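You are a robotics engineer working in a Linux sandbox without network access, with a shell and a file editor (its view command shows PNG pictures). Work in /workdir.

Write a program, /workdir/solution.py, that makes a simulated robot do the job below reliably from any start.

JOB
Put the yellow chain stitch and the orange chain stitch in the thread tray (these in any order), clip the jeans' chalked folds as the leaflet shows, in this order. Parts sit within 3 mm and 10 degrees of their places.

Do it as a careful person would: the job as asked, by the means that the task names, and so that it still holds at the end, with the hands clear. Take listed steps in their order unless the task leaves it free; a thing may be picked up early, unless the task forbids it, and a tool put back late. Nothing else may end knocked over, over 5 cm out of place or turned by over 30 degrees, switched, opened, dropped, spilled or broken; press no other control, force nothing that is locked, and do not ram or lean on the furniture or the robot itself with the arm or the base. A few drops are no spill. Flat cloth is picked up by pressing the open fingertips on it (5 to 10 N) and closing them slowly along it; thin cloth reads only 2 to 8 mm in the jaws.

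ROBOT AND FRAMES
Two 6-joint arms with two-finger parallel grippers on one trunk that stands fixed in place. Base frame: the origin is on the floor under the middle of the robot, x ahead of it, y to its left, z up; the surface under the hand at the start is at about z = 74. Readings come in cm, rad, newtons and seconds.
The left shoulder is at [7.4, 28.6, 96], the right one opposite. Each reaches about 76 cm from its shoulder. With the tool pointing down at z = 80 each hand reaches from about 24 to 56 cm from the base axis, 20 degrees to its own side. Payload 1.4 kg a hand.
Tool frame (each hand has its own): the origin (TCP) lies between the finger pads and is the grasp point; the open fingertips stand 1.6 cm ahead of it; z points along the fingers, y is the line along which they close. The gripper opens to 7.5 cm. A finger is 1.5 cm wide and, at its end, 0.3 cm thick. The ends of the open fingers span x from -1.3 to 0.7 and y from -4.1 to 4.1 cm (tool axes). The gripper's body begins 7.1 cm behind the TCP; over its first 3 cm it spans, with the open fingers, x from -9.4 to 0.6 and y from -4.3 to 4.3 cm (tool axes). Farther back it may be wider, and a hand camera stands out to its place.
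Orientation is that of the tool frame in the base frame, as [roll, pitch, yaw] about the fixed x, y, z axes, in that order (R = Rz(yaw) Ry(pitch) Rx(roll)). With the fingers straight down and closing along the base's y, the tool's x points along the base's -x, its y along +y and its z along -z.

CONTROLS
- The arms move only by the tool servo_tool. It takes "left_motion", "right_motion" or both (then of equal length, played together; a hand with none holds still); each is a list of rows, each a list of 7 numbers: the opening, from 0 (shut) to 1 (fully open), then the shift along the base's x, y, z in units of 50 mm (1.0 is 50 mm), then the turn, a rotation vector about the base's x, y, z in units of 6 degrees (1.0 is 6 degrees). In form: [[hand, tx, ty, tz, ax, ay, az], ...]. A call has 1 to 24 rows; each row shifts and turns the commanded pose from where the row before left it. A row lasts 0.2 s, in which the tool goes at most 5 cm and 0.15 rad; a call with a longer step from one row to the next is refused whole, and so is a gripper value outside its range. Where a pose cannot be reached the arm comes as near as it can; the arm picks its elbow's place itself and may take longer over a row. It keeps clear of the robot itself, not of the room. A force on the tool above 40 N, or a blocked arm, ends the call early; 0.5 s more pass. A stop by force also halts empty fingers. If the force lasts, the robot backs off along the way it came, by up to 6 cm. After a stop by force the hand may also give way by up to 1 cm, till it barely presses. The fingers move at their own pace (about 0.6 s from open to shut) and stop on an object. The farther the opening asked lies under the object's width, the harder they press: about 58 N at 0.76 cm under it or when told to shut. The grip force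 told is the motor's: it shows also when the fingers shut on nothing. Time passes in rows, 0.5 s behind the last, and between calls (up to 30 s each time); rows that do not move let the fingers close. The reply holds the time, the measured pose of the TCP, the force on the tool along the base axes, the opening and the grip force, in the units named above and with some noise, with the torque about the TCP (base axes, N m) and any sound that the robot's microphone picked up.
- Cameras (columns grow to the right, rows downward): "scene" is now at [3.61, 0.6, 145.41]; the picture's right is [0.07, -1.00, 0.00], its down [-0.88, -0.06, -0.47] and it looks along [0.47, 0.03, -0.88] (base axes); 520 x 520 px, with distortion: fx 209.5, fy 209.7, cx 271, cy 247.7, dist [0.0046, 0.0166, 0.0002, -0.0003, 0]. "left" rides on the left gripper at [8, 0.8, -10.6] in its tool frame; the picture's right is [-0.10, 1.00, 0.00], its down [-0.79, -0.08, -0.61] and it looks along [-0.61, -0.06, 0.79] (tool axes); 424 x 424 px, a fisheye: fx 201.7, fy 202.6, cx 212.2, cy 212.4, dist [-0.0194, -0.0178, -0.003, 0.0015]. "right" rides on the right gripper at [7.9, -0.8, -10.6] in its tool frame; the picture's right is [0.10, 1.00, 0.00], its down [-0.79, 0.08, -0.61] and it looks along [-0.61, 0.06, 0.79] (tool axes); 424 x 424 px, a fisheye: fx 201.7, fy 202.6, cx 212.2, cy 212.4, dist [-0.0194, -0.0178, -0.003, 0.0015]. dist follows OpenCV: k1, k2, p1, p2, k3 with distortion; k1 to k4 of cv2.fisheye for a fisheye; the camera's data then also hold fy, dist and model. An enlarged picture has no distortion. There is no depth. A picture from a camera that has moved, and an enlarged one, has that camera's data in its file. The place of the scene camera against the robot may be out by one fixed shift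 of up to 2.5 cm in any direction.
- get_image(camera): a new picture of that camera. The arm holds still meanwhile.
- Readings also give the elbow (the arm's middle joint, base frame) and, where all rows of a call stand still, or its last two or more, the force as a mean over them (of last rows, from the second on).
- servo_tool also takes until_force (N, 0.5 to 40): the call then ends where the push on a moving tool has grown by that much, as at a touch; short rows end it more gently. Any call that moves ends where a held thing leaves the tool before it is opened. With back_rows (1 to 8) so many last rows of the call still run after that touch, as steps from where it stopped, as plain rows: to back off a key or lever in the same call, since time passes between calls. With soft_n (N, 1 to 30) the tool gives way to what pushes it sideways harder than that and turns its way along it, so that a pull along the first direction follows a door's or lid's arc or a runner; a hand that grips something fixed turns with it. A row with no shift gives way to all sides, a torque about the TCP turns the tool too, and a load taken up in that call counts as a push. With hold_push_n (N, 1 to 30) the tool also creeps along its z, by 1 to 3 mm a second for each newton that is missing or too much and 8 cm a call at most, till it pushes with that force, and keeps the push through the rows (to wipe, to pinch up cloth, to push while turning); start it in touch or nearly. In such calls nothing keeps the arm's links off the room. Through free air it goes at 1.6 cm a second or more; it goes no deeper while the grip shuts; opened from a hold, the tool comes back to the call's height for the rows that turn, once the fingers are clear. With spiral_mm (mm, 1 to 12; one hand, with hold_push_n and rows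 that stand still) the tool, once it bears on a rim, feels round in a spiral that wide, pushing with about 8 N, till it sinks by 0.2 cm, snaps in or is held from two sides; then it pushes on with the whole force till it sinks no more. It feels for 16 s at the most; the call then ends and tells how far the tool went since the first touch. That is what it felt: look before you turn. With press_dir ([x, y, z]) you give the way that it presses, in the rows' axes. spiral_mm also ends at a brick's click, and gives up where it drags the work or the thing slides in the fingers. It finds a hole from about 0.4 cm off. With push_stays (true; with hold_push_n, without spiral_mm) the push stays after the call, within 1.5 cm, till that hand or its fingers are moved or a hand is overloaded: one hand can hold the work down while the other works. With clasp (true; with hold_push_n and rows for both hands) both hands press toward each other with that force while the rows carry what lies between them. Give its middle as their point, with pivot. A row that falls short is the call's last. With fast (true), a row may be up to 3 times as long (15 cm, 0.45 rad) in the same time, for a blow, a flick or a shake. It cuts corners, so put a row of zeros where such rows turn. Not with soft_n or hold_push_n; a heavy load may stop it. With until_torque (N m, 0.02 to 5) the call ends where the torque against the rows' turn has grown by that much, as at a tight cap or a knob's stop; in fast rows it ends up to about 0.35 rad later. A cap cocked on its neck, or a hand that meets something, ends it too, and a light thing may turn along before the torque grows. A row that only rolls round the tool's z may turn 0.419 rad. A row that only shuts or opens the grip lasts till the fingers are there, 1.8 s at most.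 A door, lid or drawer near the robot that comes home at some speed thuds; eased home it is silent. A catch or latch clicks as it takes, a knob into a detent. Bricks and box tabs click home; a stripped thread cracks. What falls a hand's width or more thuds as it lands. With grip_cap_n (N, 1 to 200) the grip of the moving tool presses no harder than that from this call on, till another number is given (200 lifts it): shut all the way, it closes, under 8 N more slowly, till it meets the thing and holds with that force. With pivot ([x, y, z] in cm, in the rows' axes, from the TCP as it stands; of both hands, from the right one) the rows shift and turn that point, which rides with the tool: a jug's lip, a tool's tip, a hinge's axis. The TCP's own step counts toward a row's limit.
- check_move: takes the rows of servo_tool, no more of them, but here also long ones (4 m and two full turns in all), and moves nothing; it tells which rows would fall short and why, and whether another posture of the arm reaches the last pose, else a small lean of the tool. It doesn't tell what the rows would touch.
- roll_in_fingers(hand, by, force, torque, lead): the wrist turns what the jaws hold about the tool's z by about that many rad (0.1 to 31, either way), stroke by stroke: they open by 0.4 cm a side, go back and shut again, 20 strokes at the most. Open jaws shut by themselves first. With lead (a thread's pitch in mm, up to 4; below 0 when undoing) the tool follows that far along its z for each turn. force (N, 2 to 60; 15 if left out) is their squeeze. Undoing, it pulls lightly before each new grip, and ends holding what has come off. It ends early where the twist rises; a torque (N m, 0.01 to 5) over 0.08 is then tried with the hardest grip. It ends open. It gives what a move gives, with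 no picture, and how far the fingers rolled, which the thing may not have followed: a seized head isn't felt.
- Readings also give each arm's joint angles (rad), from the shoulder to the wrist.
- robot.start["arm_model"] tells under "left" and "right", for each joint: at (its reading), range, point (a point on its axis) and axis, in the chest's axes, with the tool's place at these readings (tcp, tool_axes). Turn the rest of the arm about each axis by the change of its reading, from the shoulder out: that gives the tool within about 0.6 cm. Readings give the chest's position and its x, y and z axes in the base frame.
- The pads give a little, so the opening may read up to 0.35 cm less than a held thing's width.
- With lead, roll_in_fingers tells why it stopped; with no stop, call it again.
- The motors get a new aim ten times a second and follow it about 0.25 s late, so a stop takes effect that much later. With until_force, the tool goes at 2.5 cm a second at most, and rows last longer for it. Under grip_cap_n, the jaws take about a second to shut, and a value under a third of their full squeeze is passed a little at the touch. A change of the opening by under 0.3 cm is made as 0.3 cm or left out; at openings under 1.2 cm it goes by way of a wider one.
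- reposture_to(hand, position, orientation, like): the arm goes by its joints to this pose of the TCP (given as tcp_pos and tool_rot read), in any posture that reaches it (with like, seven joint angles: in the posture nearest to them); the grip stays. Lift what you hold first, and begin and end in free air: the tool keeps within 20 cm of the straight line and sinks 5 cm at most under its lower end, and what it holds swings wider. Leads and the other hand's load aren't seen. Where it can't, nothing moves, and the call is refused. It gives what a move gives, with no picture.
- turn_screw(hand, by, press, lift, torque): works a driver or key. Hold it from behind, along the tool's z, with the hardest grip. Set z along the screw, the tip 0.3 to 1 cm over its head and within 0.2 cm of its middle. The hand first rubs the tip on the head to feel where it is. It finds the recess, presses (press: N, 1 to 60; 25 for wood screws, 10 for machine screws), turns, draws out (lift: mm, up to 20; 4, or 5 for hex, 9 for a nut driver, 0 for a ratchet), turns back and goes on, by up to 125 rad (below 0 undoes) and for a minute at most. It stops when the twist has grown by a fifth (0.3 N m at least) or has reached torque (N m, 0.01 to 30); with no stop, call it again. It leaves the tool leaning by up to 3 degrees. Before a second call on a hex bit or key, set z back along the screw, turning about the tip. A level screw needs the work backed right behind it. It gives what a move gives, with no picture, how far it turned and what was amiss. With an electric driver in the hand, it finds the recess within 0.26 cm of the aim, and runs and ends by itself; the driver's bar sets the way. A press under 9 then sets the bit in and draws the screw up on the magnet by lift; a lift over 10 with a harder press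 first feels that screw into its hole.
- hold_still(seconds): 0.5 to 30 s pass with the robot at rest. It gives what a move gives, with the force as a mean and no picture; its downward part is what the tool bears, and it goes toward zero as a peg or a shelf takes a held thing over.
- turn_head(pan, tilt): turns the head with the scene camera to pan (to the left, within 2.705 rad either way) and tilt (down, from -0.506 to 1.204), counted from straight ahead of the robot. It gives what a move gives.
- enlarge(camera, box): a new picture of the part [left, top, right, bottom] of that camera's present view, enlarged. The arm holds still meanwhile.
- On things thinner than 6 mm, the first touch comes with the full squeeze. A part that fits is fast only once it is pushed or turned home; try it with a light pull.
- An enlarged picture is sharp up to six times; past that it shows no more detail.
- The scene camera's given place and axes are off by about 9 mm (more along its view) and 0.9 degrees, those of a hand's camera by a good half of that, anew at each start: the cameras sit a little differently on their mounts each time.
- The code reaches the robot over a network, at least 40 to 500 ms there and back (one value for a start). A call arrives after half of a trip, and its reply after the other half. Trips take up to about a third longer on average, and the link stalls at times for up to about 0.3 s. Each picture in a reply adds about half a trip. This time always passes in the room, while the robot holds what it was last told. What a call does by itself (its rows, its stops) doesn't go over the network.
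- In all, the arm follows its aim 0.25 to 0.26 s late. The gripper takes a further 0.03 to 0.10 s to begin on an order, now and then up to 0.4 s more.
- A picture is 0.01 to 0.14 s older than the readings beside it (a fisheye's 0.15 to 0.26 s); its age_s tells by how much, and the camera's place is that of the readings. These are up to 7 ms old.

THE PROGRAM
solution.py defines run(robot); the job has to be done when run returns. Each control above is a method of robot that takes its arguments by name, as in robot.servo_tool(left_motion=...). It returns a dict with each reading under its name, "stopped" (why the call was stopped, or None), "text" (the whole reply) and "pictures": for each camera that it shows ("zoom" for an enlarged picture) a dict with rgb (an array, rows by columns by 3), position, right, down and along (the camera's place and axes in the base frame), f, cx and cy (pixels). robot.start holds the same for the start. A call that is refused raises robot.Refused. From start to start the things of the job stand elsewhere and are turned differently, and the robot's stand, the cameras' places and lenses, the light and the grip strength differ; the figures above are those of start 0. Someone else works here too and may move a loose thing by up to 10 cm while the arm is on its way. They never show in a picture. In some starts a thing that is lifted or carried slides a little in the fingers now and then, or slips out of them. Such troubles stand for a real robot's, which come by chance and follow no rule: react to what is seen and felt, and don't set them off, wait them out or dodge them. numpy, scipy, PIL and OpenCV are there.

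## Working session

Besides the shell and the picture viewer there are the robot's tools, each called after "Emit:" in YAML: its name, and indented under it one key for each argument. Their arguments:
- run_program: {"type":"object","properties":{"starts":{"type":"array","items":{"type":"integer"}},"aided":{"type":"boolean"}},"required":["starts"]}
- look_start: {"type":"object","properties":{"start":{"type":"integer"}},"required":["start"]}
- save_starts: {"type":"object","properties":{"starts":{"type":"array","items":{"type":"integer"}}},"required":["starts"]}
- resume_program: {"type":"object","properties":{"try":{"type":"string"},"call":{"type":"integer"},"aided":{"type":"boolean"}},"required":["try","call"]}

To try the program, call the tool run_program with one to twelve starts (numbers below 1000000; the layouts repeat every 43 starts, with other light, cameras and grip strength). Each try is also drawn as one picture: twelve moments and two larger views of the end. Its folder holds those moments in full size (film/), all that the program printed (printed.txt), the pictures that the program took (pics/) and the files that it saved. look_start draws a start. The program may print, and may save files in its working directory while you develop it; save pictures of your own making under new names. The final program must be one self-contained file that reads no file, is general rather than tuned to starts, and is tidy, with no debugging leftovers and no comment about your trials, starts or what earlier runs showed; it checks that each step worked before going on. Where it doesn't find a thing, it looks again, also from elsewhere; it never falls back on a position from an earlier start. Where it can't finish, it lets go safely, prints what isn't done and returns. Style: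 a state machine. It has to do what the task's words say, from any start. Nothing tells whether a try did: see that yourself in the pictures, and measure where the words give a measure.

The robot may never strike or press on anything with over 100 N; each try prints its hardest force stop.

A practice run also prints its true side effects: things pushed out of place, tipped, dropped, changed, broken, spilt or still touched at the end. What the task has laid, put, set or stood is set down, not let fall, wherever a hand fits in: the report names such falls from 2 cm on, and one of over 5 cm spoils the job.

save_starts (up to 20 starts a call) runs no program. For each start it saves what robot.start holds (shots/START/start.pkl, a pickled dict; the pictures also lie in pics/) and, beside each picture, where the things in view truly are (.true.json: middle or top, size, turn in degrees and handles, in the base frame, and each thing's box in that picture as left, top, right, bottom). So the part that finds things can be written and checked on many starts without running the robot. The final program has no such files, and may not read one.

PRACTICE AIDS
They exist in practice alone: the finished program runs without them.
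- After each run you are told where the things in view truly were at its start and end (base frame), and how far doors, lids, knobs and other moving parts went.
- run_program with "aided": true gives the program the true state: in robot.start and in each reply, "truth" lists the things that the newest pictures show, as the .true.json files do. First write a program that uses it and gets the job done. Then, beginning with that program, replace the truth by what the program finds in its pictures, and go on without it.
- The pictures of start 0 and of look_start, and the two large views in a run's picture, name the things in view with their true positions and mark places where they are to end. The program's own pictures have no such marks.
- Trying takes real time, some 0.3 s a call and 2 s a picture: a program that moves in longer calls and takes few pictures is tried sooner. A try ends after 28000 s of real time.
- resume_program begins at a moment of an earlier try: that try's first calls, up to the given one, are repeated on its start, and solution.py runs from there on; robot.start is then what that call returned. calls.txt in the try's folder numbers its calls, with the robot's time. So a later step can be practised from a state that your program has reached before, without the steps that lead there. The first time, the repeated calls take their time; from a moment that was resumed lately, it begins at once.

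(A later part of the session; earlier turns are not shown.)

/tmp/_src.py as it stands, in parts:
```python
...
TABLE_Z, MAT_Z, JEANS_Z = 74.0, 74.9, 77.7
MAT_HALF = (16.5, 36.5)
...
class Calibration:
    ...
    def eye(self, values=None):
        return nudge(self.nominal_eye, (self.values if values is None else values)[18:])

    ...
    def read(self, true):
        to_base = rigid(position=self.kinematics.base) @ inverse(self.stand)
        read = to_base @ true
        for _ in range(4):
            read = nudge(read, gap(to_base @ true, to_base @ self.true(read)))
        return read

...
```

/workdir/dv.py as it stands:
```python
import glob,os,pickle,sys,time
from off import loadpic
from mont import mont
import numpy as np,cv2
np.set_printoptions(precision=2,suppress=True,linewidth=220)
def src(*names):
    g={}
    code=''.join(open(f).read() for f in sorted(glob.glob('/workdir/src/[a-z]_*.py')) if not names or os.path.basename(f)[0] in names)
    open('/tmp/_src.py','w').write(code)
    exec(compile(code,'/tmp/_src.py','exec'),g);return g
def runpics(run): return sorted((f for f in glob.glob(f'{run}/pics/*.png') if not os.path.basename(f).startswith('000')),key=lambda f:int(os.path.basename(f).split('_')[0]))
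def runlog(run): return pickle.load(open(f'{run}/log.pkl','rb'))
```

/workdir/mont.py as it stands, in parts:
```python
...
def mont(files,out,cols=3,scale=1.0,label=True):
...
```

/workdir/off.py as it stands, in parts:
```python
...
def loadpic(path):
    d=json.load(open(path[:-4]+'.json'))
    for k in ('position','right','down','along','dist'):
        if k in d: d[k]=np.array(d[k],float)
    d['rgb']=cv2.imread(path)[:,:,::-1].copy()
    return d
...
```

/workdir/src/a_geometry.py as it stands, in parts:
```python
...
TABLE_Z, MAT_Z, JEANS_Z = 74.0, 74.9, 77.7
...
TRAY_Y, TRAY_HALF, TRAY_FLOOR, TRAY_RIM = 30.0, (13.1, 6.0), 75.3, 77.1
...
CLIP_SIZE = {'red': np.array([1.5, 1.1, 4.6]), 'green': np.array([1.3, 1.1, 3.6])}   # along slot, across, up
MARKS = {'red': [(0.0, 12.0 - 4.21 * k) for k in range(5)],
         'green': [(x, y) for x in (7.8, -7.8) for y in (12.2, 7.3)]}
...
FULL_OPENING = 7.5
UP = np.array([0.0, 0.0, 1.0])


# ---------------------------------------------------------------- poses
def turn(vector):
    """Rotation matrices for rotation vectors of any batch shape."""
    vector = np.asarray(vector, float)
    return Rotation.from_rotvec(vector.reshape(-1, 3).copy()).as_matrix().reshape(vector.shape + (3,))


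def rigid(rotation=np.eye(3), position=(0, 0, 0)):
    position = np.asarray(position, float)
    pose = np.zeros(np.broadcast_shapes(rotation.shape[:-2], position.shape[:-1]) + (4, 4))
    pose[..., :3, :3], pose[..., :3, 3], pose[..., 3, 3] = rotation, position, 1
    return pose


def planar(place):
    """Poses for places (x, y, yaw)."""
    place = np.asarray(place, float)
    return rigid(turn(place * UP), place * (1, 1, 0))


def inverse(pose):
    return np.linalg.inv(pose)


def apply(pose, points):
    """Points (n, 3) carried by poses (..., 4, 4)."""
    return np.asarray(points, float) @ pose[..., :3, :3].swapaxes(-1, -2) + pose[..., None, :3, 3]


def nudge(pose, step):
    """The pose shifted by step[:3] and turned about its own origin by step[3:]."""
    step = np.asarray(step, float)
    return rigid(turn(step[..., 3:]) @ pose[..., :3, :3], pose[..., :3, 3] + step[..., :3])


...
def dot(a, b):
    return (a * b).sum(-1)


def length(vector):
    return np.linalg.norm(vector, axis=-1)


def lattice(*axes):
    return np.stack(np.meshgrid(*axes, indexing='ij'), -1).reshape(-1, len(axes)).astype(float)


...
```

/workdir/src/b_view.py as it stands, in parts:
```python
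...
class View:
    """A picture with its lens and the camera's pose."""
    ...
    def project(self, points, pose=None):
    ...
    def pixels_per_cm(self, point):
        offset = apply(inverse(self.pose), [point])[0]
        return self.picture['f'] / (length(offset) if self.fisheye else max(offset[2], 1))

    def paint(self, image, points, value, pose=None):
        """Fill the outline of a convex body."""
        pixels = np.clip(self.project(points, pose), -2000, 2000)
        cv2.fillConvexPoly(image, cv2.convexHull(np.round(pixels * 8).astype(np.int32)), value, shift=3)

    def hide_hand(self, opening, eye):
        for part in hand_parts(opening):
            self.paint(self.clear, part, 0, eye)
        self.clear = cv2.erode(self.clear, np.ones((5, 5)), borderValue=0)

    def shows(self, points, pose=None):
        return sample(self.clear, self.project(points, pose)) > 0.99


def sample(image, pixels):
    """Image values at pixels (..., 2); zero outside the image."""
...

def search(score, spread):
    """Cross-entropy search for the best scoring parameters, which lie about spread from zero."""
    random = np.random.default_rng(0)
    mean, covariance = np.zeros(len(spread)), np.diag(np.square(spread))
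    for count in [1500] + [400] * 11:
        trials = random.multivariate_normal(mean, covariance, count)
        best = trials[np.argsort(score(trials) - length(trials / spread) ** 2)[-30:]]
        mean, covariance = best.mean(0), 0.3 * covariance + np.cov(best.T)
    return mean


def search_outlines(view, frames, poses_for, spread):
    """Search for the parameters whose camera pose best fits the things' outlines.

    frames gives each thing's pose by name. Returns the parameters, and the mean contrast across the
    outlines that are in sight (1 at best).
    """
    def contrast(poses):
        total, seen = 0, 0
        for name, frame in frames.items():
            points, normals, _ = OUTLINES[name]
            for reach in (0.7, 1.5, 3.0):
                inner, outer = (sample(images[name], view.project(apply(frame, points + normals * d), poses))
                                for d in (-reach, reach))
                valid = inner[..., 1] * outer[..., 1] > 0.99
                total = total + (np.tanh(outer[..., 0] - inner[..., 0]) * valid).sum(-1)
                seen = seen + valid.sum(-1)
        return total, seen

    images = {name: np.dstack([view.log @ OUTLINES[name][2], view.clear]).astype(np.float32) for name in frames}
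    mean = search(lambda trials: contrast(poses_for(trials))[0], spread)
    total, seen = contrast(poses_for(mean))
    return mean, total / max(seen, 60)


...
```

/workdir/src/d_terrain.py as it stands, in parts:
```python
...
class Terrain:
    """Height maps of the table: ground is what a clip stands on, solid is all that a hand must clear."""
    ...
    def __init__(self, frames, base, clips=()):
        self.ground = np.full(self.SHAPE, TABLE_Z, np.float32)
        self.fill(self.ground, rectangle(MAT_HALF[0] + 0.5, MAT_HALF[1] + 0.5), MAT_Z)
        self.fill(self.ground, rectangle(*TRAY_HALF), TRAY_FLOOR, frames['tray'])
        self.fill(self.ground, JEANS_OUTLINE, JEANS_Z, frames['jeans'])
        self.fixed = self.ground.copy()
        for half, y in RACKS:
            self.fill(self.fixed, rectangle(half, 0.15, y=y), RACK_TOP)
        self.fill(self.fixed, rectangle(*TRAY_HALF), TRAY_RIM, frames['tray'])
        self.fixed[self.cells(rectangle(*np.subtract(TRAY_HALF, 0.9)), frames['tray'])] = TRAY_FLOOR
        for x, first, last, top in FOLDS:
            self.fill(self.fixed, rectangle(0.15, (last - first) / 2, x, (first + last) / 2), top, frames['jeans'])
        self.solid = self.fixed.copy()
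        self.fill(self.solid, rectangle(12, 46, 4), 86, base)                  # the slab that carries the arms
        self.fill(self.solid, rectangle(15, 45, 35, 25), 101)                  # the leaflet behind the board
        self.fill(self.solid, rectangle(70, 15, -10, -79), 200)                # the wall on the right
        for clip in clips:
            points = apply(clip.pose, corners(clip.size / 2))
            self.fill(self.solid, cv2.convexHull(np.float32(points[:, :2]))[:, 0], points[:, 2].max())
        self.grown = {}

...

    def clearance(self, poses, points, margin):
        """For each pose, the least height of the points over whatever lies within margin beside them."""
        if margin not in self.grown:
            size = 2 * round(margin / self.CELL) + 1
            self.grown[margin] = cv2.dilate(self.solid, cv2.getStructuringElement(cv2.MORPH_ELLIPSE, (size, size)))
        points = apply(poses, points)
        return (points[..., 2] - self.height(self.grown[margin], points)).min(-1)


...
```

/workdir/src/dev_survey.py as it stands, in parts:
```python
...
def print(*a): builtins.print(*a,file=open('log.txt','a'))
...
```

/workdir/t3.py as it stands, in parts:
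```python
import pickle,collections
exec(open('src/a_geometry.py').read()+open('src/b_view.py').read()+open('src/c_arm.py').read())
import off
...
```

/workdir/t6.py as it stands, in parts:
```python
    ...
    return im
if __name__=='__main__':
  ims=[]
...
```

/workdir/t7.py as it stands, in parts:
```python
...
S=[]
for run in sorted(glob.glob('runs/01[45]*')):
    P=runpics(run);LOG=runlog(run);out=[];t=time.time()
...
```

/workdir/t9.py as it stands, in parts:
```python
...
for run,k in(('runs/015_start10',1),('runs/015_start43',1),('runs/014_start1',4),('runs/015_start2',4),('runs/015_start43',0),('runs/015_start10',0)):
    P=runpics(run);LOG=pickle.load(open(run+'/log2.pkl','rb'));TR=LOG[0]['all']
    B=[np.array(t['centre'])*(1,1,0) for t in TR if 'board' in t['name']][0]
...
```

View /workdir/m1.png

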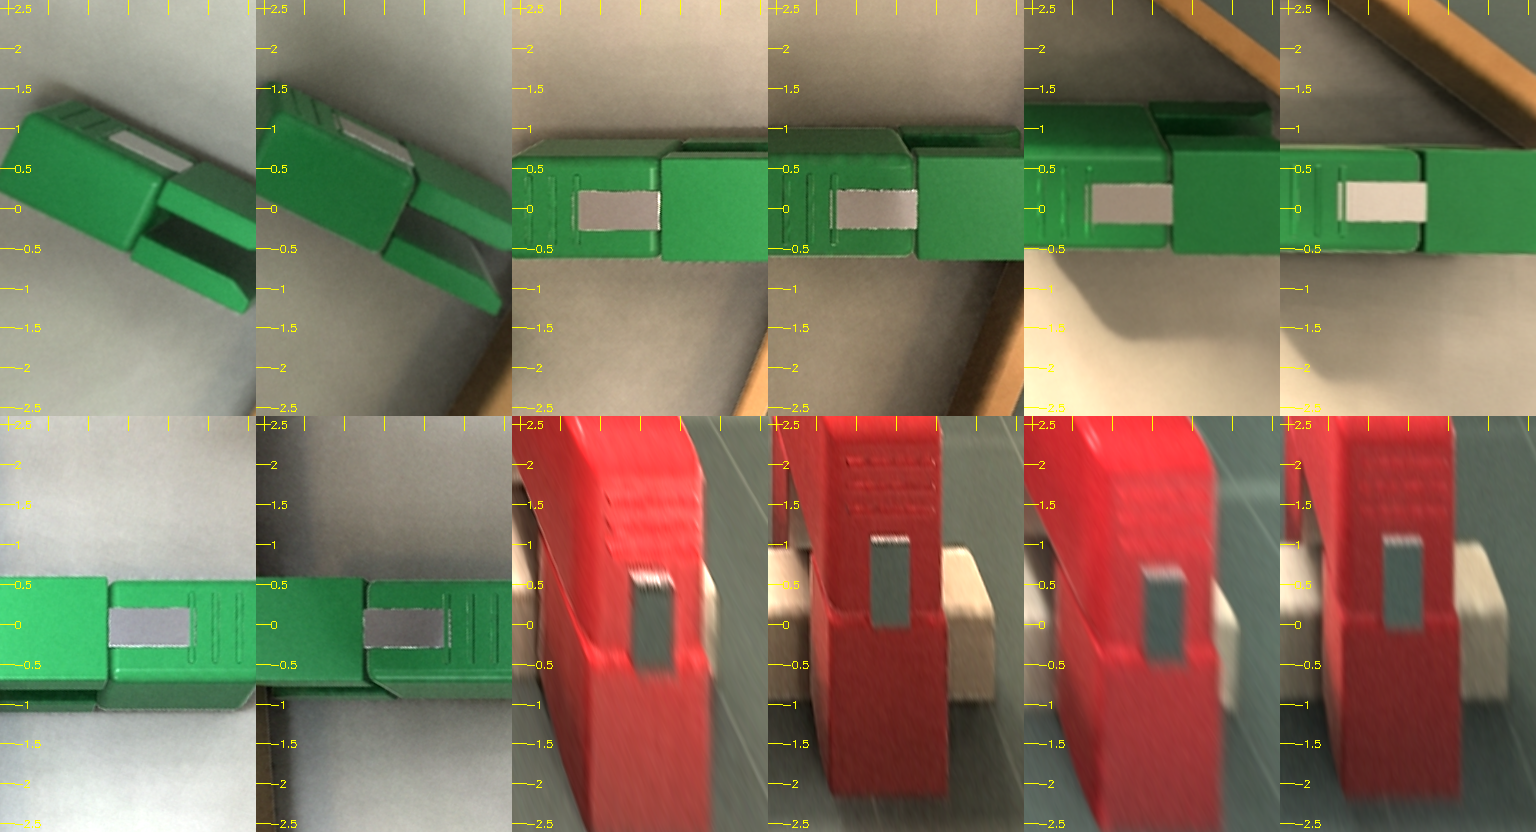

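```bash
cd /workdir; mv src/d_terrain.py src/d_terrain.bak; cat > src/e_clips.py <<'EOF'


# ---------------------------------------------------------------- finding clips

STANDING = np.eye(3)
LYING = turn([(0, np.pi / 2, 0)])[0] @ turn([(0, 0, 0), (0, 0, np.pi / 2)])        # narrow or wide face up
TINTS = {'red': ((1.0, -1.5, 0.5), 0.55), 'green': ((-0.7, 1.0, -0.3), 0.42)}      # log colour weights, threshold


class Clip:
    """A clip's colour and the pose of its middle: x along the slot, z from the jaws to the top."""

    def __init__(self, colour, pose, match=1.0):
        self.colour, self.size, self.pose, self.match = colour, CLIP_SIZE[colour], pose, match

    @property
    def position(self):
        return self.pose[:3, 3]

    def corners(self):
        return apply(self.pose, corners(self.size / 2))


def at_rest(colour, rotations, places, terrain):
    """Poses of clips turned by rotations that rest on the ground at places (x, y)."""
    height = terrain.height(terrain.ground, places) + np.abs(rotations[..., 2, :]) @ CLIP_SIZE[colour] / 2
    return rigid(rotations, np.stack(np.broadcast_arrays(places[..., 0], places[..., 1], height), -1))


def clip_surface(colour, spacing):
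    """Points on a clip, their normals, and their areas: negative on the steel spring, zero on the slot."""
    size, points, normals, areas = CLIP_SIZE[colour], [], [], []
    counts = np.round(size / spacing).astype(int)
    for axis, side in itertools.product(range(3), (-1, 1)):
        face = lattice(*[[side / 2] if k == axis else (np.arange(n) + 0.5) / n - 0.5 for k, n in enumerate(counts)]) * size
        x, y, above_jaws = (face + (0, 0, size[2] / 2 - JAW_LENGTH[colour])).T
        plastic = np.where((np.abs(x) < 0.25) & (np.abs(above_jaws - 0.5) < 0.5), -1.0, 1.0)
        points.append(face)
        normals.append(np.tile(np.eye(3)[axis] * side, (len(face), 1)))
        areas.append(plastic * ((np.abs(y) > 0.24) | (above_jaws > 0)) * size.prod() / size[axis] / len(face))
    return np.vstack(points), np.vstack(normals), np.concatenate(areas)


class ClipFinder:
    """Fits clips of one colour to located views. The pixels of the other known clips count for nothing."""

    def __init__(self, views, colour, terrain, others=()):
        self.views, self.colour, self.terrain = views, colour, terrain
        self.evidence = []
        for view in views:
            tints = {name: np.clip((view.log @ np.float32(weights) - level) / 0.12, -1, 1)
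                     for name, (weights, level) in TINTS.items()}
            own = tints.pop(colour)
            self.evidence.append(own * view.clear * (tints.popitem()[1] < 0))
        for clip in others:
            self.explain(clip)

    def explain(self, clip):
        if clip.colour == self.colour:
            for view, evidence in zip(self.views, self.evidence):
                if view.shows(clip.corners()).any():
                    view.paint(evidence, apply(clip.pose, corners(clip.size / 2 + 0.08)), 0.0)

    def scorer(self, spacing, near, solid=True):
        """A function that rates clip poses by the area of matching pixels that they cover, less the others.

        What the terrain hides of a clip at the pose near is left out, unless solid is false.
        """
        points, normals, areas = clip_surface(self.colour, spacing)
        layers = []
        for view, evidence in zip(self.views, self.evidence):
            hidden = self.terrain.hides(apply(near, points), view.pose[:3, 3]) if solid else False
            blur = np.clip(0.35 * spacing * view.pixels_per_cm(near[:3, 3]), 0.3, 8)
            layers.append((view, cv2.GaussianBlur(evidence, (0, 0), blur),
                           areas * ~np.bool_(hidden) * length(view.pose[:3, 3] - near[:3, 3]) ** 2))

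        def score(poses, best_case=False):
            total = 0
            for view, evidence, weights in layers:
                cameras = inverse(poses) @ view.pose
                rays = cameras[..., None, :3, 3] - points
                values = sample(evidence, view.project(points, cameras))
                values = np.abs(values) * np.sign(weights) if best_case else values
                total = total + (values * np.maximum(dot(rays, normals), 0) / dot(rays, rays) ** 1.5) @ weights
            return total
        return score

    def refine(self, pose, motions, solid=True):
        """The best pose that these motions (rows of six, as for nudge) reach from pose, and its score."""
        score = self.scorer(0.17, pose, solid)
        step = search(lambda trials: 20 * score(nudge(pose, trials @ motions)), np.ones(len(motions)), len(motions) * 30)
        pose = nudge(pose, step @ motions)
        return score(pose), Clip(self.colour, pose, score(pose) / max(score(pose, best_case=True), 1.5))

    def best(self, places):
        """The clip that fits best around the places (x, y), standing, lying or leaning. None if there is none."""
        ground = np.c_[places, self.terrain.height(self.terrain.ground, places)]
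        votes = sum(np.maximum(*(sample(evidence, view.project(ground + UP * height)) for height in (0.6, 2.8)))
                    for view, evidence in zip(self.views, self.evidence))
        places = places[np.argsort(-votes)[:min(400, (votes > 0.5).sum())]]
        if not len(places):
            return None
        yaws = turn(np.radians(np.arange(0, 180, 22.5))[:, None] * UP)
        rough = self.scorer(0.5, rigid(position=(*np.median(places, 0), MAT_Z)), solid=False)
        seeds = [at_rest(self.colour, yaws @ rotation, places[:, None], self.terrain).reshape(-1, 4, 4)
                 for rotation in (STANDING, LYING[0])]
        scores = [rough(poses) for poses in seeds]
        slide, fits = np.diag([0.25, 0.25, 0, 0, 0, 0.25])[[0, 1, 5]], []
        for poses, score in zip(seeds, scores):
            if score.max() >= 0.6 * np.max(scores):
                pose = poses[score.argmax()]
                flips = turn([(0, 0, 0), (0, 0, np.pi)][:1 if pose[2, 2] > 0.5 else 2])
                rolls = turn([(0, 0, 0), (0, 0, np.pi / 2)])
                for flip, roll in itertools.product(flips, rolls):
                    fits.append(self.refine(at_rest(self.colour, flip @ pose[:3, :3] @ roll, pose[:2, 3], self.terrain), slide))
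        if not fits:
            return None
        score, clip = max(fits, key=lambda fit: fit[0])
        if clip.match < 0.75 and length(np.ptp([view.pose[:3, 3] for view in self.views], axis=0)) > 8:
            free_score, free = max((self.refine(fit.pose, np.diag([0.4] * 3 + [0.25] * 3)) for _, fit in fits),
                                   key=lambda fit: fit[0])
            if free.match > clip.match + 0.12 and free_score > score:
                clip = free
        self.debug = sorted([(round(s, 1), round(c.match, 2), 'S' if c.pose[2, 2] > .5 else 'L') for s, c in fits])[::-1]
        return clip if clip.match > 0.45 else None

    def all(self, places, most):
        clips = []
        while len(clips) < most and (clip := self.best(places)):
            clips.append(clip)
            self.explain(clip)
        return clips
EOF
mv src/d_terrain.bak src/d_terrain.py
python3 - <<'EOF'
s=open('src/a_geometry.py').read()
s=s.replace("MARKS = {","JAW_LENGTH = {'red': 2.1, 'green': 1.5}\nMARKS = {")
open('src/a_geometry.py','w').write(s)
s=open('src/b_view.py').read()
old=s[s.index("def search(score"):s.index("def search_outlines")]
s=s.replace(old,'''def search(score, spread, batch=400):
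    """Cross-entropy search for the best scoring parameters, which lie about spread from zero."""
    mean, covariance = np.zeros(len(spread)), np.diag(np.square(spread))
    for count in [3 * batch] + [batch] * (3 + int(1.4 * len(spread))):
        trials = RANDOM.multivariate_normal(mean, covariance, count)
        best = trials[np.argsort(score(trials) - length(trials / spread) ** 2)[-6 - batch // 16:]]
        mean, covariance = best.mean(0), 0.3 * covariance + np.cov(best.T)
    return mean


''')
open('src/b_view.py','w').write(s)
s=open('src/a_geometry.py').read()
s=s.replace("UP = np.array([0.0, 0.0, 1.0])\n","UP = np.array([0.0, 0.0, 1.0])\nRANDOM = np.random.default_rng(0)\n")
open('src/a_geometry.py','w').write(s)
s=open('src/d_terrain.py').read()
s=s.replace("apply(clip.pose, corners(clip.size / 2))","clip.corners()")
s=s.replace("    def clearance(self",'''    def hides(self, points, camera):
        """Which points the fixed things hide from a camera."""
        rays = (camera - points) / length(camera - points)[:, None]
        path = points + np.arange(0.4, 8, 0.2)[:, None, None] * rays
        return (self.height(self.fixed, path) > path[..., 2]).any(0)

    def clearance(self''')
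open('src/d_terrain.py','w').write(s)
EOF
cat > t10.py <<'EOF'
from dv import *
globals().update(src())
frames={'board':np.eye(4),'jeans':np.eye(4),'tray':planar((0,TRAY_Y,0))}
def load(run):
    P=runpics(run);LOG=pickle.load(open(run+'/log2.pkl','rb'));TR=LOG[0]['all']
    B=[np.array(t['centre'])*(1,1,0) for t in TR if 'board' in t['name']][0]
    T=[dict(t,c=np.array(t['centre'])-B) for t in TR if 'clip' in t['name']]
    def views(e):
        V=[View(loadpic(P[n]),e['pose']) for n in e['n']]
        if 'w' in e:
            for v in V: v.hide_hand(e['w'],e['eye'])
        return V
    return LOG,T,views
def err(c,T):
    t=min([t for t in T if c.colour in t['name']],key=lambda t:length(t['c']-c.position))
    if c.pose[2,2]>.7: y=(np.degrees(np.arctan2(c.pose[1,0],c.pose[0,0]))-t['yaw']+90)%180-90;k='S%+.0f'%y
    else: k='L%.0f%s'%(np.degrees(np.arctan2(c.pose[1,2],c.pose[0,2])),'w' if abs(c.pose[2,1])>.7 else 'n')
    return '%s%s m%.2f%s'%(k,c.position-t['c'],c.match,'' if (c.pose[2,2]>.7)==(t['tilt']<45) else ' WRONG')
if __name__=='__main__':
  for run in sorted(glob.glob('runs/01[45]*')):
    LOG,T,views=load(run);ter=Terrain(frames,LOG[0]['base']);print(run)
    for k,e in enumerate([e for e in LOG if e['tag']=='clip']):
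        t=T[4+k//2];col=t['name'].split()[0];t0=time.time()
        F=ClipFinder(views(e)[1:],col,ter);c=F.best(t['c'][:2]+lattice(*[np.arange(-2,2.1,.4)]*2)+np.random.rand(2)*.4)
        print('  ',col[0],err(c,T) if c else None,[tuple(map(str,d)) for d in F.debug[:3]].__str__().replace("'",""),'%.1fs'%(time.time()-t0))
EOF
python3 t10.py
```

```text
runs/014_start1
   r S-2[-0.12  0.09  0.  ] m0.96 [(4.1, 0.96, S), (3.6, 0.64, L), (3.5, 0.88, L)] 0.5s
   r S+3[-0.08  0.03  0.  ] m0.96 [(4.3, 0.96, S), (3.5, 0.63, L), (3.4, 0.62, L)] 0.5s
   g S-2[0.04 0.1  0.  ] m0.88 [(2.3, 0.88, S), (1.7, 0.47, L), (1.3, 0.41, L)] 0.4s
   g S-3[-0.03  0.1   0.  ] m0.67 [(1.7, 0.67, S), (1.2, 0.5, S)] 0.1s
   g S-3[-0.06  0.07  0.  ] m0.93 [(2.5, 0.93, S), (1.7, 0.48, L), (1.5, 0.53, S)] 0.3s
   g S-1[-0.05  0.05  0.  ] m0.86 [(2.5, 0.86, S), (1.9, 0.67, S)] 0.1s
   g S-7[-0.    0.12  0.  ] m0.80 [(2.2, 0.8, S), (1.5, 0.44, L), (1.5, 0.42, L)] 0.3s
   g S+0[-0.    0.06  0.  ] m0.52 [(1.5, 0.52, S), (0.9, 0.34, S)] 0.1s
   g L-143w[-0.01  0.07 -0.05] m0.83 [(3.8, 0.83, L), (2.9, 0.65, L), (2.8, 0.67, L)] 0.2s
   g L-144w[-0.05  0.07 -0.05] m0.91 [(3.5, 0.91, L), (2.9, 0.76, L), (2.4, 0.82, L)] 0.3s
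runs/015_start10
   r S-3[-0.06  0.09  0.  ] m0.96 [(4.0, 0.96, S), (2.9, 0.66, S), (2.6, 0.62, L)] 0.5s
   r S+3[-0.07  0.03  0.  ] m0.95 [(3.8, 0.95, S), (2.8, 0.7, S)] 0.2s
   g L-86n[0.   0.11 0.05] m0.57 [(2.3, 0.57, L), (1.3, 0.34, L), (0.5, 0.11, L)] 0.2s
   g L-86n[0.02 0.1  0.05] m0.61 [(2.3, 0.61, L), (1.3, 0.35, L), (1.1, 0.27, L)] 0.2s
   g S-6[-0.1   0.12  0.  ] m0.63 [(1.6, 0.63, S), (0.8, 0.29, S)] 0.1s
   g None [(1.2, 0.45, S), (0.9, 0.36, S)] 0.1s
   g S+0[0.12 0.03 0.  ] m0.94 [(3.2, 0.94, S), (2.5, 0.75, S)] 0.1s
   g S-2[-0.13  0.02  0.  ] m0.94 [(2.6, 0.94, S), (2.2, 0.68, L), (2.1, 0.61, L)] 0.4s
   g S+0[0.   0.08 0.  ] m0.93 [(2.2, 0.93, S), (1.2, 0.43, S)] 0.1s
   g S-1[0.02 0.05 0.  ] m0.98 [(2.7, 0.98, S), (2.0, 0.77, S)] 0.2s
runs/015_start2
   r S-1[ 1.06 -0.07  0.  ] m0.99 [(3.9, 0.99, S), (2.9, 0.68, S)] 0.2s
   r S+1[-0.39  0.46  0.  ] m0.98 [(4.2, 0.98, S), (3.1, 0.73, S)] 0.2s
   g None [(1.0, 0.4, S), (0.5, 0.2, S)] 0.2s
   g S+13[-0.01  0.17  0.  ] m0.55 [(1.4, 0.55, S), (1.3, 0.54, S)] 0.1s
   g None [(1.1, 0.4, S), (0.9, 0.36, S)] 0.1s
   g None [(1.1, 0.43, S), (0.5, 0.19, S)] 0.1s
   g L-24w[ 1.99 -0.85 -1.25] m0.53 WRONG [(2.2, 0.53, L), (1.9, 0.79, S), (1.9, 0.48, L)] 0.3s
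   g S-6[0.   0.13 0.  ] m0.84 [(2.0, 0.84, S), (1.6, 0.68, S)] 0.1s
   g L-94w[-0.03  0.05 -0.05] m0.80 [(3.4, 0.8, L), (2.8, 0.72, L), (2.6, 0.61, L)] 0.2s
   g L-95w[-0.05  0.05 -0.05] m0.68 [(3.0, 0.68, L), (2.4, 0.68, L), (2.3, 0.54, L)] 0.3s
runs/015_start43
   r S-4[-0.06  0.08  0.  ] m0.96 [(3.6, 0.96, S), (2.6, 0.66, S), (2.4, 0.55, L)] 0.4s
   r S-2[-0.06  0.04  0.  ] m0.92 [(3.8, 0.92, S), (2.9, 0.72, S)] 0.2s
   g L-68w[ 0.03  0.01 -0.05] m0.69 [(2.9, 0.69, L), (2.3, 0.6, L), (2.2, 0.53, L)] 0.2s
   g L-70w[-0.    0.05 -0.05] m0.60 [(2.6, 0.6, L), (2.2, 0.58, L), (1.9, 0.5, L)] 0.2s
   g S+0[0.02 0.1  0.  ] m0.97 [(2.5, 0.97, S), (2.0, 0.77, S)] 0.1s
   g S-3[0.05 0.12 0.  ] m0.83 [(1.6, 0.83, S), (1.0, 0.44, S)] 0.1s
   g S-9[-0.03  0.06  0.  ] m0.77 [(2.0, 0.77, S), (1.1, 0.4, S)] 0.1s
   g S+3[-0.02  0.05  0.  ] m0.80 [(2.1, 0.8, S), (1.5, 0.54, S)] 0.1s
   g None [(0.3, 0.11, S), (0.3, 0.09, S)] 0.1s
   g None [(0.5, 0.22, S), (0.2, 0.08, S)] 0.1s
runs/015_start5
   r S-2[-0.06  0.08  0.  ] m0.98 [(4.2, 0.98, S), (2.9, 0.66, L), (2.9, 0.65, S)] 0.4s
   r S+3[-0.06  0.05  0.  ] m0.97 [(4.2, 0.97, S), (3.0, 0.68, S)] 0.2s
   g S-6[-0.01  0.09  0.  ] m0.85 [(2.2, 0.85, S), (1.3, 0.46, S)] 0.1s
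   g S-3[0.01 0.06 0.  ] m0.89 [(2.6, 0.89, S), (2.1, 0.72, S)] 0.1s
   g S-3[0.07 0.04 0.  ] m0.96 [(3.5, 0.96, S), (2.5, 0.69, S), (2.4, 0.67, L)] 0.4s
   g S+6[-0.16  0.02  0.  ] m0.86 [(2.5, 0.86, S), (2.4, 0.77, L), (2.2, 0.64, L)] 0.3s
   g S+8[-0.07  0.12  0.  ] m0.82 [(2.4, 0.82, S), (1.3, 0.43, S)] 0.1s
   g S+6[-0.06  0.08  0.  ] m0.87 [(2.4, 0.87, S), (2.1, 0.76, S)] 0.1s
   g S+10[0.04 0.1  0.  ] m0.86 [(2.7, 0.86, S), (2.2, 0.54, L), (2.1, 0.72, S)] 0.3s
   g S-2[-0.16 -0.01  0.  ] m0.88 [(2.3, 0.88, S), (2.1, 0.73, L), (1.9, 0.6, L)] 0.4s
runs/015_start8
   r S-1[1.7  0.04 0.  ] m1.00 [(3.6, 1.0, S), (2.6, 0.73, S)] 0.2s
   r S+4[ 1.14 -0.24  0.  ] m0.94 [(3.8, 0.94, S), (2.9, 0.68, S)] 0.2s
   g S-8[-0.08  0.    0.  ] m0.81 [(2.3, 0.81, S), (2.1, 0.75, S)] 0.1s
   g S-1[-0.02 -0.03  0.  ] m0.59 [(1.5, 0.59, S), (1.2, 0.43, S)] 0.1s
   g S-8[0.   0.09 0.  ] m0.86 [(2.7, 0.86, S), (2.2, 0.72, S)] 0.1s
   g S-3[-0.01  0.06  0.  ] m0.90 [(2.7, 0.9, S), (2.0, 0.65, S)] 0.1s
   g S-5[-0.07  0.09  0.  ] m0.97 [(2.9, 0.97, S), (2.2, 0.71, L), (2.0, 0.64, L)] 0.4s
   g S+3[-0.1  0.   0. ] m0.92 [(3.0, 0.92, S), (2.2, 0.66, S), (2.1, 0.68, L)] 0.4s
   g S-5[0.01 0.08 0.  ] m0.86 [(2.5, 0.86, S), (1.9, 0.69, S)] 0.1s
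   g S-4[0.01 0.06 0.  ] m0.96 [(2.9, 0.96, S), (2.1, 0.69, S)] 0.1s
```

```bash
cd /workdir; cat > t11.py <<'EOF'
from t10 import *
ims=[]
for run,ks in(('runs/015_start43',(8,9,2)),('runs/015_start2',(2,5,6)),('runs/015_start10',(5,)),('runs/015_start5',(8,)),('runs/015_start8',(3,6))):
    LOG,T,views=load(run);E=[e for e in LOG if e['tag']=='clip']
    for k in ks:
        v=views(E[k])[1];rgb=v.rgb[62:362:1,62:362]
        b=cv2.GaussianBlur(rgb,(0,0),1.)
        l=np.log(b+3);t=l@np.float32([-.7,1,-.3])
        ims.append(np.vstack([np.clip(rgb[...,::-1]*1.8,0,255).astype(np.uint8),cv2.applyColorMap(np.clip((t+.2)*200,0,255).astype(np.uint8),cv2.COLORMAP_TURBO)]))
        print(run,k,'bg',np.median(b,(0,1)),np.median(t).round(2),'clip',[b[y,x].astype(int).tolist() for y,x in((130,150),(160,150),(200,150))])
mont(ims,'m1.png',5,.8)
EOF
python3 t11.py
```

```text
runs/015_start43 8 bg [119.69 108.76  93.56] -0.02 clip [[46, 65, 41], [45, 71, 43], [37, 93, 46]]
runs/015_start43 9 bg [105.97  94.72  78.31] -0.02 clip [[32, 45, 28], [30, 52, 29], [35, 71, 38]]
runs/015_start43 2 bg [98.04 93.01 74.11] -0.02 clip [[51, 63, 43], [34, 93, 46], [100, 90, 80]]
runs/015_start2 2 bg [103.72 106.21  95.51] 0.01 clip [[39, 62, 43], [69, 87, 73], [39, 116, 67]]
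runs/015_start2 5 bg [91.38 89.59 82.77] 0.02 clip [[29, 44, 28], [22, 46, 27], [25, 61, 36]]
runs/015_start2 6 bg [142.32 144.91 141.68] 0.02 clip [[24, 24, 20], [41, 82, 53], [49, 120, 75]]
runs/015_start10 5 bg [90.9  89.56 78.81] 0.03 clip [[25, 42, 26], [39, 54, 37], [24, 52, 29]]
runs/015_start5 8 bg [140.89 125.55 105.08] -0.02 clip [[34, 68, 36], [112, 101, 84], [35, 80, 40]]
runs/015_start8 3 bg [173.35 158.83 126.99] 0.0 clip [[50, 56, 38], [52, 73, 43], [30, 63, 30]]
runs/015_start8 6 bg [66.9  66.9  51.02] 0.09 clip [[26, 38, 23], [35, 71, 35], [20, 72, 30]]
```

View /workdir/m1.png

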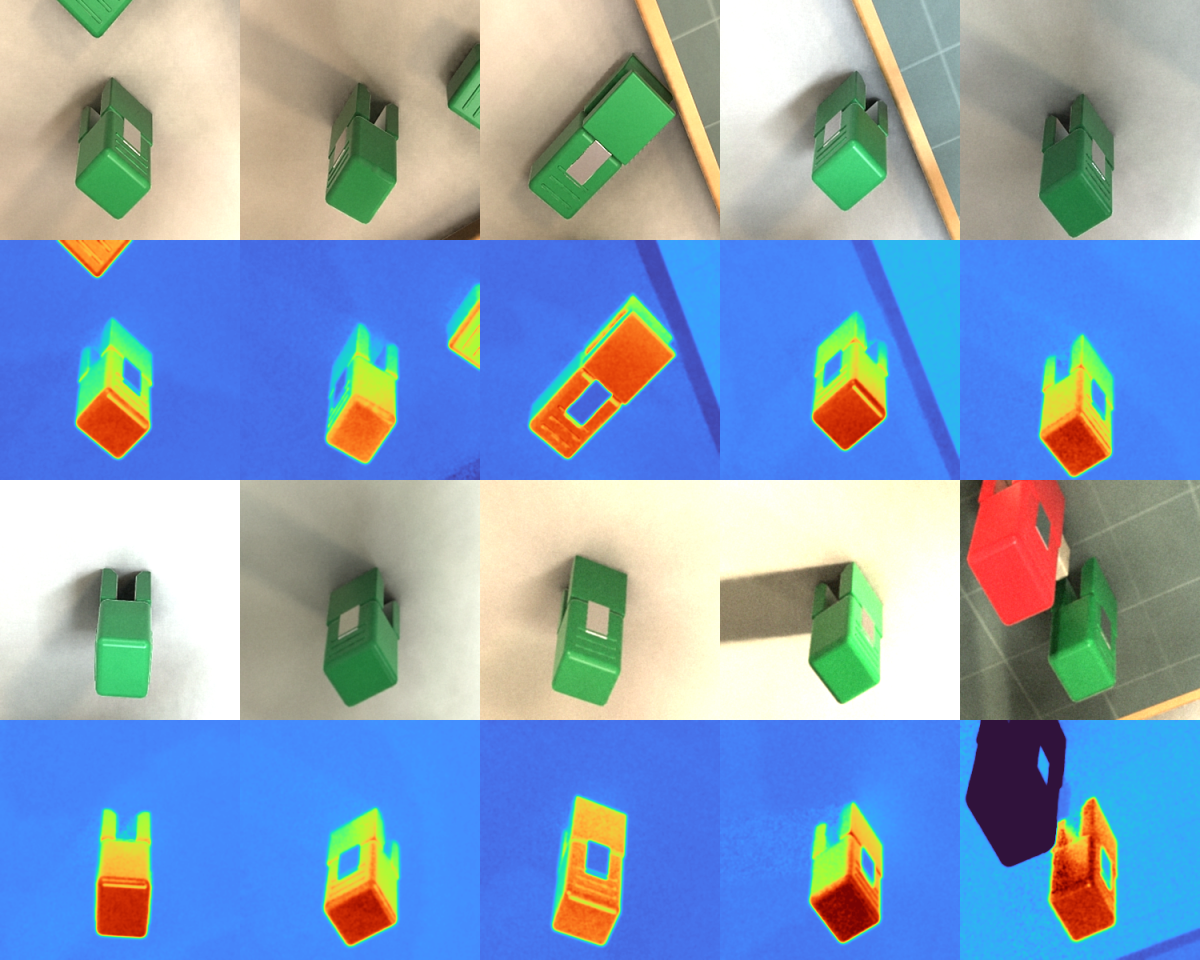

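```bash
cd /workdir; python3 - <<'EOF'
s=open('src/e_clips.py').read()
s=s.replace("""TINTS = {'red': ((1.0, -1.5, 0.5), 0.55), 'green': ((-0.7, 1.0, -0.3), 0.42)}      # log colour weights, threshold
""","""TINTS = {'red': ((1.0, -1.5, 0.5), 0.45), 'green': ((-0.7, 1.0, -0.3), 0.15)}      # log colour weights, margin
""")
old=s[s.index("        self.evidence = []"):s.index("        for clip in others:")]
s=s.replace(old,"""        self.evidence = [tinted(view, colour) * view.clear * (tinted(view, other) < 0)
                         for view in views for other in TINTS if other != colour]
""")
s=s.replace("class ClipFinder:",'''def tinted(view, colour):
    """An image that is 1 where the colour stands out from the mat or the table around it, and -1 elsewhere."""
    weights, margin = TINTS[colour]
    tint = np.log(cv2.GaussianBlur(view.rgb, (0, 0), 0.9) + 3) @ np.float32(weights)
    mat = view.footprint(lattice(*[np.linspace(-h - 0.2, h + 0.2, round(h)) for h in MAT_HALF], (MAT_Z,)))
    bare = view.footprint(lattice(*[np.linspace(-h, h, round(h)) for h in (15, 16)], (JEANS_Z,))) == 0
    level = np.zeros_like(tint)
    for area, usual in ((mat == 0, 0.0), (mat > 0, 0.15 * (colour == 'green'))):
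        values = tint[area & bare & (view.clear > 0)]
        level[area] = np.clip(np.median(values), usual - 0.06, usual + 0.1) if len(values) > 2000 else usual
    return np.clip(2.5 * ((tint - level) / margin - 1), -1, 1)


class ClipFinder:''')
open('src/e_clips.py','w').write(s)
s=open('src/b_view.py').read()
s=s.replace("    def hide_hand(",'''    def footprint(self, points):
        """An image that is 1 within the outline of those points that lie ahead of the camera."""
        image, ahead = np.zeros_like(self.clear), apply(inverse(self.pose), points)[:, 2] > 1
        if ahead.any():
            self.paint(image, points[ahead], 1)
        return image

    def hide_hand(''')
open('src/b_view.py','w').write(s)
EOF
python3 t10.py | grep -v "  r S"
```

```text
runs/014_start1
   g S-1[-0.02  0.14  0.  ] m0.96 [(2.6, 0.96, S), (1.6, 0.59, S)] 0.1s
   g S-2[-0.04  0.09  0.  ] m0.97 [(3.1, 0.97, S), (2.4, 0.8, S)] 0.1s
   g S-2[-0.06  0.07  0.  ] m0.96 [(2.7, 0.96, S), (1.9, 0.65, S)] 0.1s
   g S+3[-0.06  0.05  0.  ] m0.97 [(3.1, 0.97, S), (2.5, 0.79, S)] 0.1s
   g S-4[0.01 0.12 0.  ] m0.97 [(2.9, 0.97, S), (2.1, 0.67, S), (1.9, 0.52, L)] 0.3s
   g S+3[-0.    0.07  0.  ] m0.99 [(3.2, 0.99, S), (2.4, 0.77, S)] 0.1s
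   g L-144w[ 0.    0.08 -0.05] m0.96 [(4.7, 0.96, L), (3.8, 0.79, L), (3.6, 0.79, L)] 0.2s
   g L-143w[-0.04  0.08 -0.05] m0.98 [(4.1, 0.98, L), (3.3, 0.81, L), (2.8, 0.88, L)] 0.4s
runs/015_start10
   g L-85n[0.01 0.07 0.05] m0.97 [(4.0, 0.97, L), (3.8, 0.87, L), (2.9, 0.59, L)] 0.2s
   g L-85n[0.03 0.07 0.05] m0.98 [(4.2, 0.98, L), (3.2, 0.81, L), (2.7, 0.59, L)] 0.2s
   g S-2[-0.08  0.12  0.  ] m0.96 [(2.8, 0.96, S), (1.9, 0.63, S), (1.8, 0.51, L)] 0.3s
   g S+3[0. 0. 0.] m0.97 [(3.1, 0.97, S), (2.4, 0.75, S)] 0.1s
   g S-1[0.12 0.03 0.  ] m0.96 [(3.5, 0.96, S), (2.8, 0.81, S), (2.0, 0.61, L)] 0.3s
   g S-0[-0.1   0.05  0.  ] m0.98 [(3.0, 0.98, S), (2.4, 0.73, L), (2.4, 0.68, L)] 0.3s
   g S-2[0.   0.07 0.  ] m0.99 [(2.7, 0.99, S), (1.9, 0.71, S)] 0.1s
   g S-1[0.02 0.05 0.  ] m0.99 [(3.0, 0.99, S), (2.3, 0.8, S)] 0.1s
runs/015_start2
   g S+2[0.04 0.15 0.  ] m0.97 [(2.9, 0.97, S), (2.2, 0.72, S)] 0.1s
   g S-4[-0.   0.1  0. ] m0.96 [(3.1, 0.96, S), (2.4, 0.76, S)] 0.1s
   g S+0[-0.01  0.1   0.  ] m0.98 [(3.1, 0.98, S), (2.4, 0.79, S)] 0.1s
   g S-3[-0.03  0.08  0.  ] m0.97 [(3.1, 0.97, S), (2.2, 0.67, S), (1.8, 0.5, L)] 0.4s
   g L-22w[ 2.03 -0.82 -1.25] m0.62 WRONG [(2.6, 0.98, S), (2.6, 0.62, L), (2.2, 0.55, L)] 0.3s
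   g S-3[-0.03  0.12  0.  ] m0.97 [(3.0, 0.97, S), (2.4, 0.82, S)] 0.1s
   g L-94w[-0.03  0.07 -0.05] m0.96 [(4.5, 0.96, L), (3.7, 0.83, L), (3.7, 0.77, L)] 0.3s
   g L-94w[-0.05  0.07 -0.05] m0.96 [(4.5, 0.96, L), (3.6, 0.76, L), (3.5, 0.86, L)] 0.3s
runs/015_start43
   g L-68w[ 0.01  0.07 -0.05] m0.96 [(4.3, 0.96, L), (3.6, 0.85, L), (3.5, 0.76, L)] 0.2s
   g L-69w[-0.02  0.06 -0.05] m0.94 [(4.5, 0.94, L), (3.7, 0.83, L), (3.7, 0.75, L)] 0.3s
   g S+1[0.03 0.1  0.  ] m0.97 [(2.8, 0.97, S), (2.2, 0.84, S)] 0.1s
   g S-1[-0.01  0.05  0.  ] m0.97 [(2.6, 0.97, S), (1.9, 0.53, L), (1.7, 0.64, S)] 0.4s
   g S-4[-0.02  0.07  0.  ] m0.98 [(3.0, 0.98, S), (2.2, 0.69, S)] 0.1s
   g S+2[-0.02  0.05  0.  ] m0.98 [(3.1, 0.98, S), (2.3, 0.74, S)] 0.2s
   g S-2[-0.05  0.08  0.  ] m0.96 [(3.0, 0.96, S), (2.3, 0.74, S)] 0.2s
   g S+3[-0.08  0.04  0.  ] m0.96 [(2.8, 0.96, S), (1.9, 0.62, S)] 0.1s
runs/015_start5
   g S-4[-0.01  0.1   0.  ] m0.98 [(2.8, 0.98, S), (2.0, 0.69, S), (1.9, 0.53, L)] 0.4s
   g S+6[-0.    0.08  0.  ] m0.95 [(3.1, 0.95, S), (2.4, 0.76, S)] 0.1s
   g S-2[0.07 0.03 0.  ] m0.98 [(3.8, 0.98, S), (3.0, 0.77, S), (2.7, 0.74, L)] 0.4s
   g S+2[-0.1   0.03  0.  ] m0.96 [(3.1, 0.96, S), (2.7, 0.81, L), (2.6, 0.73, L)] 0.3s
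   g S+6[-0.09  0.13  0.  ] m0.96 [(3.1, 0.96, S), (2.3, 0.62, L), (2.1, 0.63, S)] 0.4s
   g S+4[-0.05  0.07  0.  ] m0.96 [(3.1, 0.96, S), (2.5, 0.81, S)] 0.1s
   g S+1[-0.02  0.05  0.  ] m0.96 [(3.6, 0.96, S), (2.7, 0.79, S), (2.6, 0.6, L)] 0.4s
   g S-1[-0.14  0.01  0.  ] m0.97 [(2.9, 0.97, S), (2.6, 0.82, L), (2.5, 0.69, L)] 0.3s
runs/015_start8
   g S+4[-0.1   0.05  0.  ] m0.95 [(3.0, 0.95, S), (2.5, 0.8, S)] 0.2s
   g S-6[-0.03 -0.06  0.  ] m0.95 [(3.0, 0.95, S), (2.3, 0.7, S), (1.9, 0.51, L)] 0.4s
   g S+5[-0.03  0.11  0.  ] m0.94 [(3.0, 0.94, S), (2.4, 0.77, S)] 0.1s
   g S-1[-0.03  0.05  0.  ] m0.95 [(3.2, 0.95, S), (2.7, 0.8, S)] 0.1s
   g S-4[-0.09  0.09  0.  ] m0.98 [(3.2, 0.98, S), (2.5, 0.75, S), (2.4, 0.76, L)] 0.4s
   g S+9[-0.11  0.    0.  ] m0.98 [(3.6, 0.98, S), (2.8, 0.76, S), (2.6, 0.73, L)] 0.4s
   g S+4[0.   0.11 0.  ] m0.96 [(3.0, 0.96, S), (2.4, 0.77, S)] 0.1s
   g S-3[0.02 0.06 0.  ] m0.97 [(3.2, 0.97, S), (2.6, 0.81, S)] 0.1s
```

```bash
cd /workdir; sed -i "s/score, clip = max(fits, key=lambda fit: fit\[0\])/score, clip = max(fits, key=lambda fit: fit[0] * abs(fit[1].match))/" src/e_clips.py; cat > t12.py <<'EOF'
from t10 import *
places=lattice(np.arange(-21,19,.4),np.arange(-60,40,.4))
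for run in sorted(glob.glob('runs/01[45]*')):
    LOG,T,views=load(run);ter=Terrain(frames,LOG[0]['base']);print(run)
    for name,V in(('scene',views(LOG[0])[1:]),('multi',views(LOG[0])[1:]+views(LOG[7])+views(LOG[9]))):
        t0=time.time();out=[]
        for col,n in(('red',5),('green',4)):
            out+=[col[0]+err(c,T).replace(' 0.  ]',']').replace('  ',' ') for c in ClipFinder(V,col,ter).all(places,n+1)]
        print('  ',name,len(out),'%.1fs'%(time.time()-t0),' '.join(out))
EOF
python3 t12.py
```

```text
runs/014_start1
   scene 9 4.0s rS+4[-0.03 0.11 ] m0.92 rS+2[-0.  0.07 ] m0.93 rS+5[0.04 0.01] m0.93 rS+3[-0.05 0.06 ] m0.93 rS+4[-0.1  0.07 ] m0.93 gS-3[0.02 0.11] m0.87 gS+7[-0.02 -0.07 ] m0.89 gL-147w[ 0.09 0.04 -0.05] m0.81 gS-4[-0.05 0.05 ] m0.90
   multi 9 13.1s rS-2[0.01 0.05] m0.96 rS-3[-0.03 0.06 ] m0.96 rS-2[-0.05 0.05 ] m0.95 rS+1[-0.  0.07 ] m0.95 rS-4[-0.15 0.05 ] m0.96 gS+4[-0.08 0.05 ] m0.92 gL-144w[ 0.05 0.04 -0.05] m0.80 gS-81[0.03 0.16] m0.90 gS-11[-0.03 0.05 ] m0.87
runs/015_start10
   scene 9 3.5s rS-8[0.06 0.02] m0.94 rS-8[0.02 0.04] m0.91 rS-4[0.  0.07] m0.89 rS+2[0.  0.06] m0.89 rS-8[-0.05 0.06 ] m0.86 gS-1[0.04 0.02] m0.92 gS-11[0.  0.07] m0.91 gS-69[-0.08 0.17 ] m0.89 gL-84n[0.06 0.01 0.05] m0.87
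   multi 9 9.8s rS-3[0.02 0.03] m0.95 rS-3[0.03 0.06] m0.95 rS-4[0.01 0.04] m0.93 rS-4[-0.  0.04 ] m0.92 rS-3[0.02 0.03] m0.87 gL-85n[0.04 0.02 0.05] m0.85 gS+82[-0.08 0.13 ] m0.89 gS-80[0.13 0. ] m0.84 gS+11[-0.01 0.07 ] m0.76
runs/015_start2
   scene 9 3.7s rS-9[0.06 0.01] m0.91 rS-9[0.02 0.03] m0.89 rS-3[0.03 0.03] m0.86 rS-57[-0.02 0.09 ] m0.78 rL-23n[ 1.2 -0.67 -1.55] m0.83 WRONG gL86n[-0.04 0.07 0.05] m0.84 gS-7[-0.01 0.07 ] m0.91 gS+6[0.04 0.15] m0.93 gS+14[0.02 0.1 ] m0.90
   multi 9 8.8s rS-1[0.02 0.05] m0.94 rS-3[0.  0.05] m0.94 rS-1[0.02 0.06] m0.93 rS-3[-0.04 0.06 ] m0.93 rS-2[-0.04 0.06 ] m0.86 gL-94w[-0.  0.06 -0.05] m0.82 gS-3[0.04 0.12] m0.90 gS-7[-0.03 0.11 ] m0.87 gS+6[0.  0.08] m0.88
runs/015_start43
   scene 9 3.1s rS-1[ 0.11 -0.02 ] m0.92 rS-0[ 0.16 -0.03 ] m0.92 rS-6[0.11 0. ] m0.93 rS-42[ 0.19 -0.03 ] m0.82 rS-37[ 0.2 -0.04 ] m0.80 gL-69w[ 0.08 -0.01 -0.05] m0.78 gS-9[0.06 0.01] m0.88 gS+0[0.05 0.05] m0.86 gS+14[0.05 0.01] m0.86
   multi 9 9.7s rS-2[0.03 0.04] m0.95 rS-1[0.03 0.05] m0.96 rS-3[0.02 0.04] m0.95 rS-3[0.01 0.05] m0.94 rS-3[0.  0.04] m0.89 gS-2[0.02 0.05] m0.92 gL-68w[ 0.  0.03 -0.05] m0.81 gS+1[0.04 0.07] m0.92 gS+1[-0.02 0.02 ] m0.82
runs/015_start5
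   scene 9 3.7s rS+0[0.05 0.04] m0.94 rS+3[0.05 0.05] m0.93 rS+6[0.03 0.04] m0.88 rS+4[0.04 0.03] m0.89 rS+2[-0.03 0.05 ] m0.88 gS-87[0.02 0.08] m0.88 gS-9[0.06 0.08] m0.89 gS+5[-0.02 0.16 ] m0.91 gL137n[ 0.85 -0.85 -1.15] m0.97 WRONG
   multi 9 10.3s rS-2[0.02 0.05] m0.96 rS+0[0.03 0.06] m0.96 rS-3[-0.01 0.05 ] m0.95 rS-4[-0.03 0.05 ] m0.95 rS-3[-0.07 0.05 ] m0.94 gL155n[ 1.15 -0.59 -1.15] m0.83 WRONG gS-6[0.03 0.1 ] m0.86 gS+6[-0.07 0.14 ] m0.87 gS+82[-0.08 0.11 ] m0.86
runs/015_start8
   scene 9 3.3s rS+2[ 0.07 -0.01 ] m0.93 rS+1[ 0.03 -0.  ] m0.93 rS-9[ 0.12 -0.02 ] m0.91 rS+2[0.09 0. ] m0.91 rS-12[ 0.12 -0.01 ] m0.89 gS+87[-0.01 0.09 ] m0.88 gS+83[-0.05 0.07 ] m0.89 gS+7[0.06 0.08] m0.89 gS-65[0.07 0.02] m0.83
   multi 9 11.4s rS-5[-0.03 0.05 ] m0.96 rS-3[0.02 0.04] m0.93 rS-1[0.03 0.05] m0.92 rS-3[-0.05 0.05 ] m0.94 rS-2[-0.09 0.04 ] m0.93 gS+3[-0.07 0.14 ] m0.88 gS-3[0.06 0.07] m0.90 gS+5[-0.09 0.12 ] m0.85 gS-4[-0.05 0.09 ] m0.67
```

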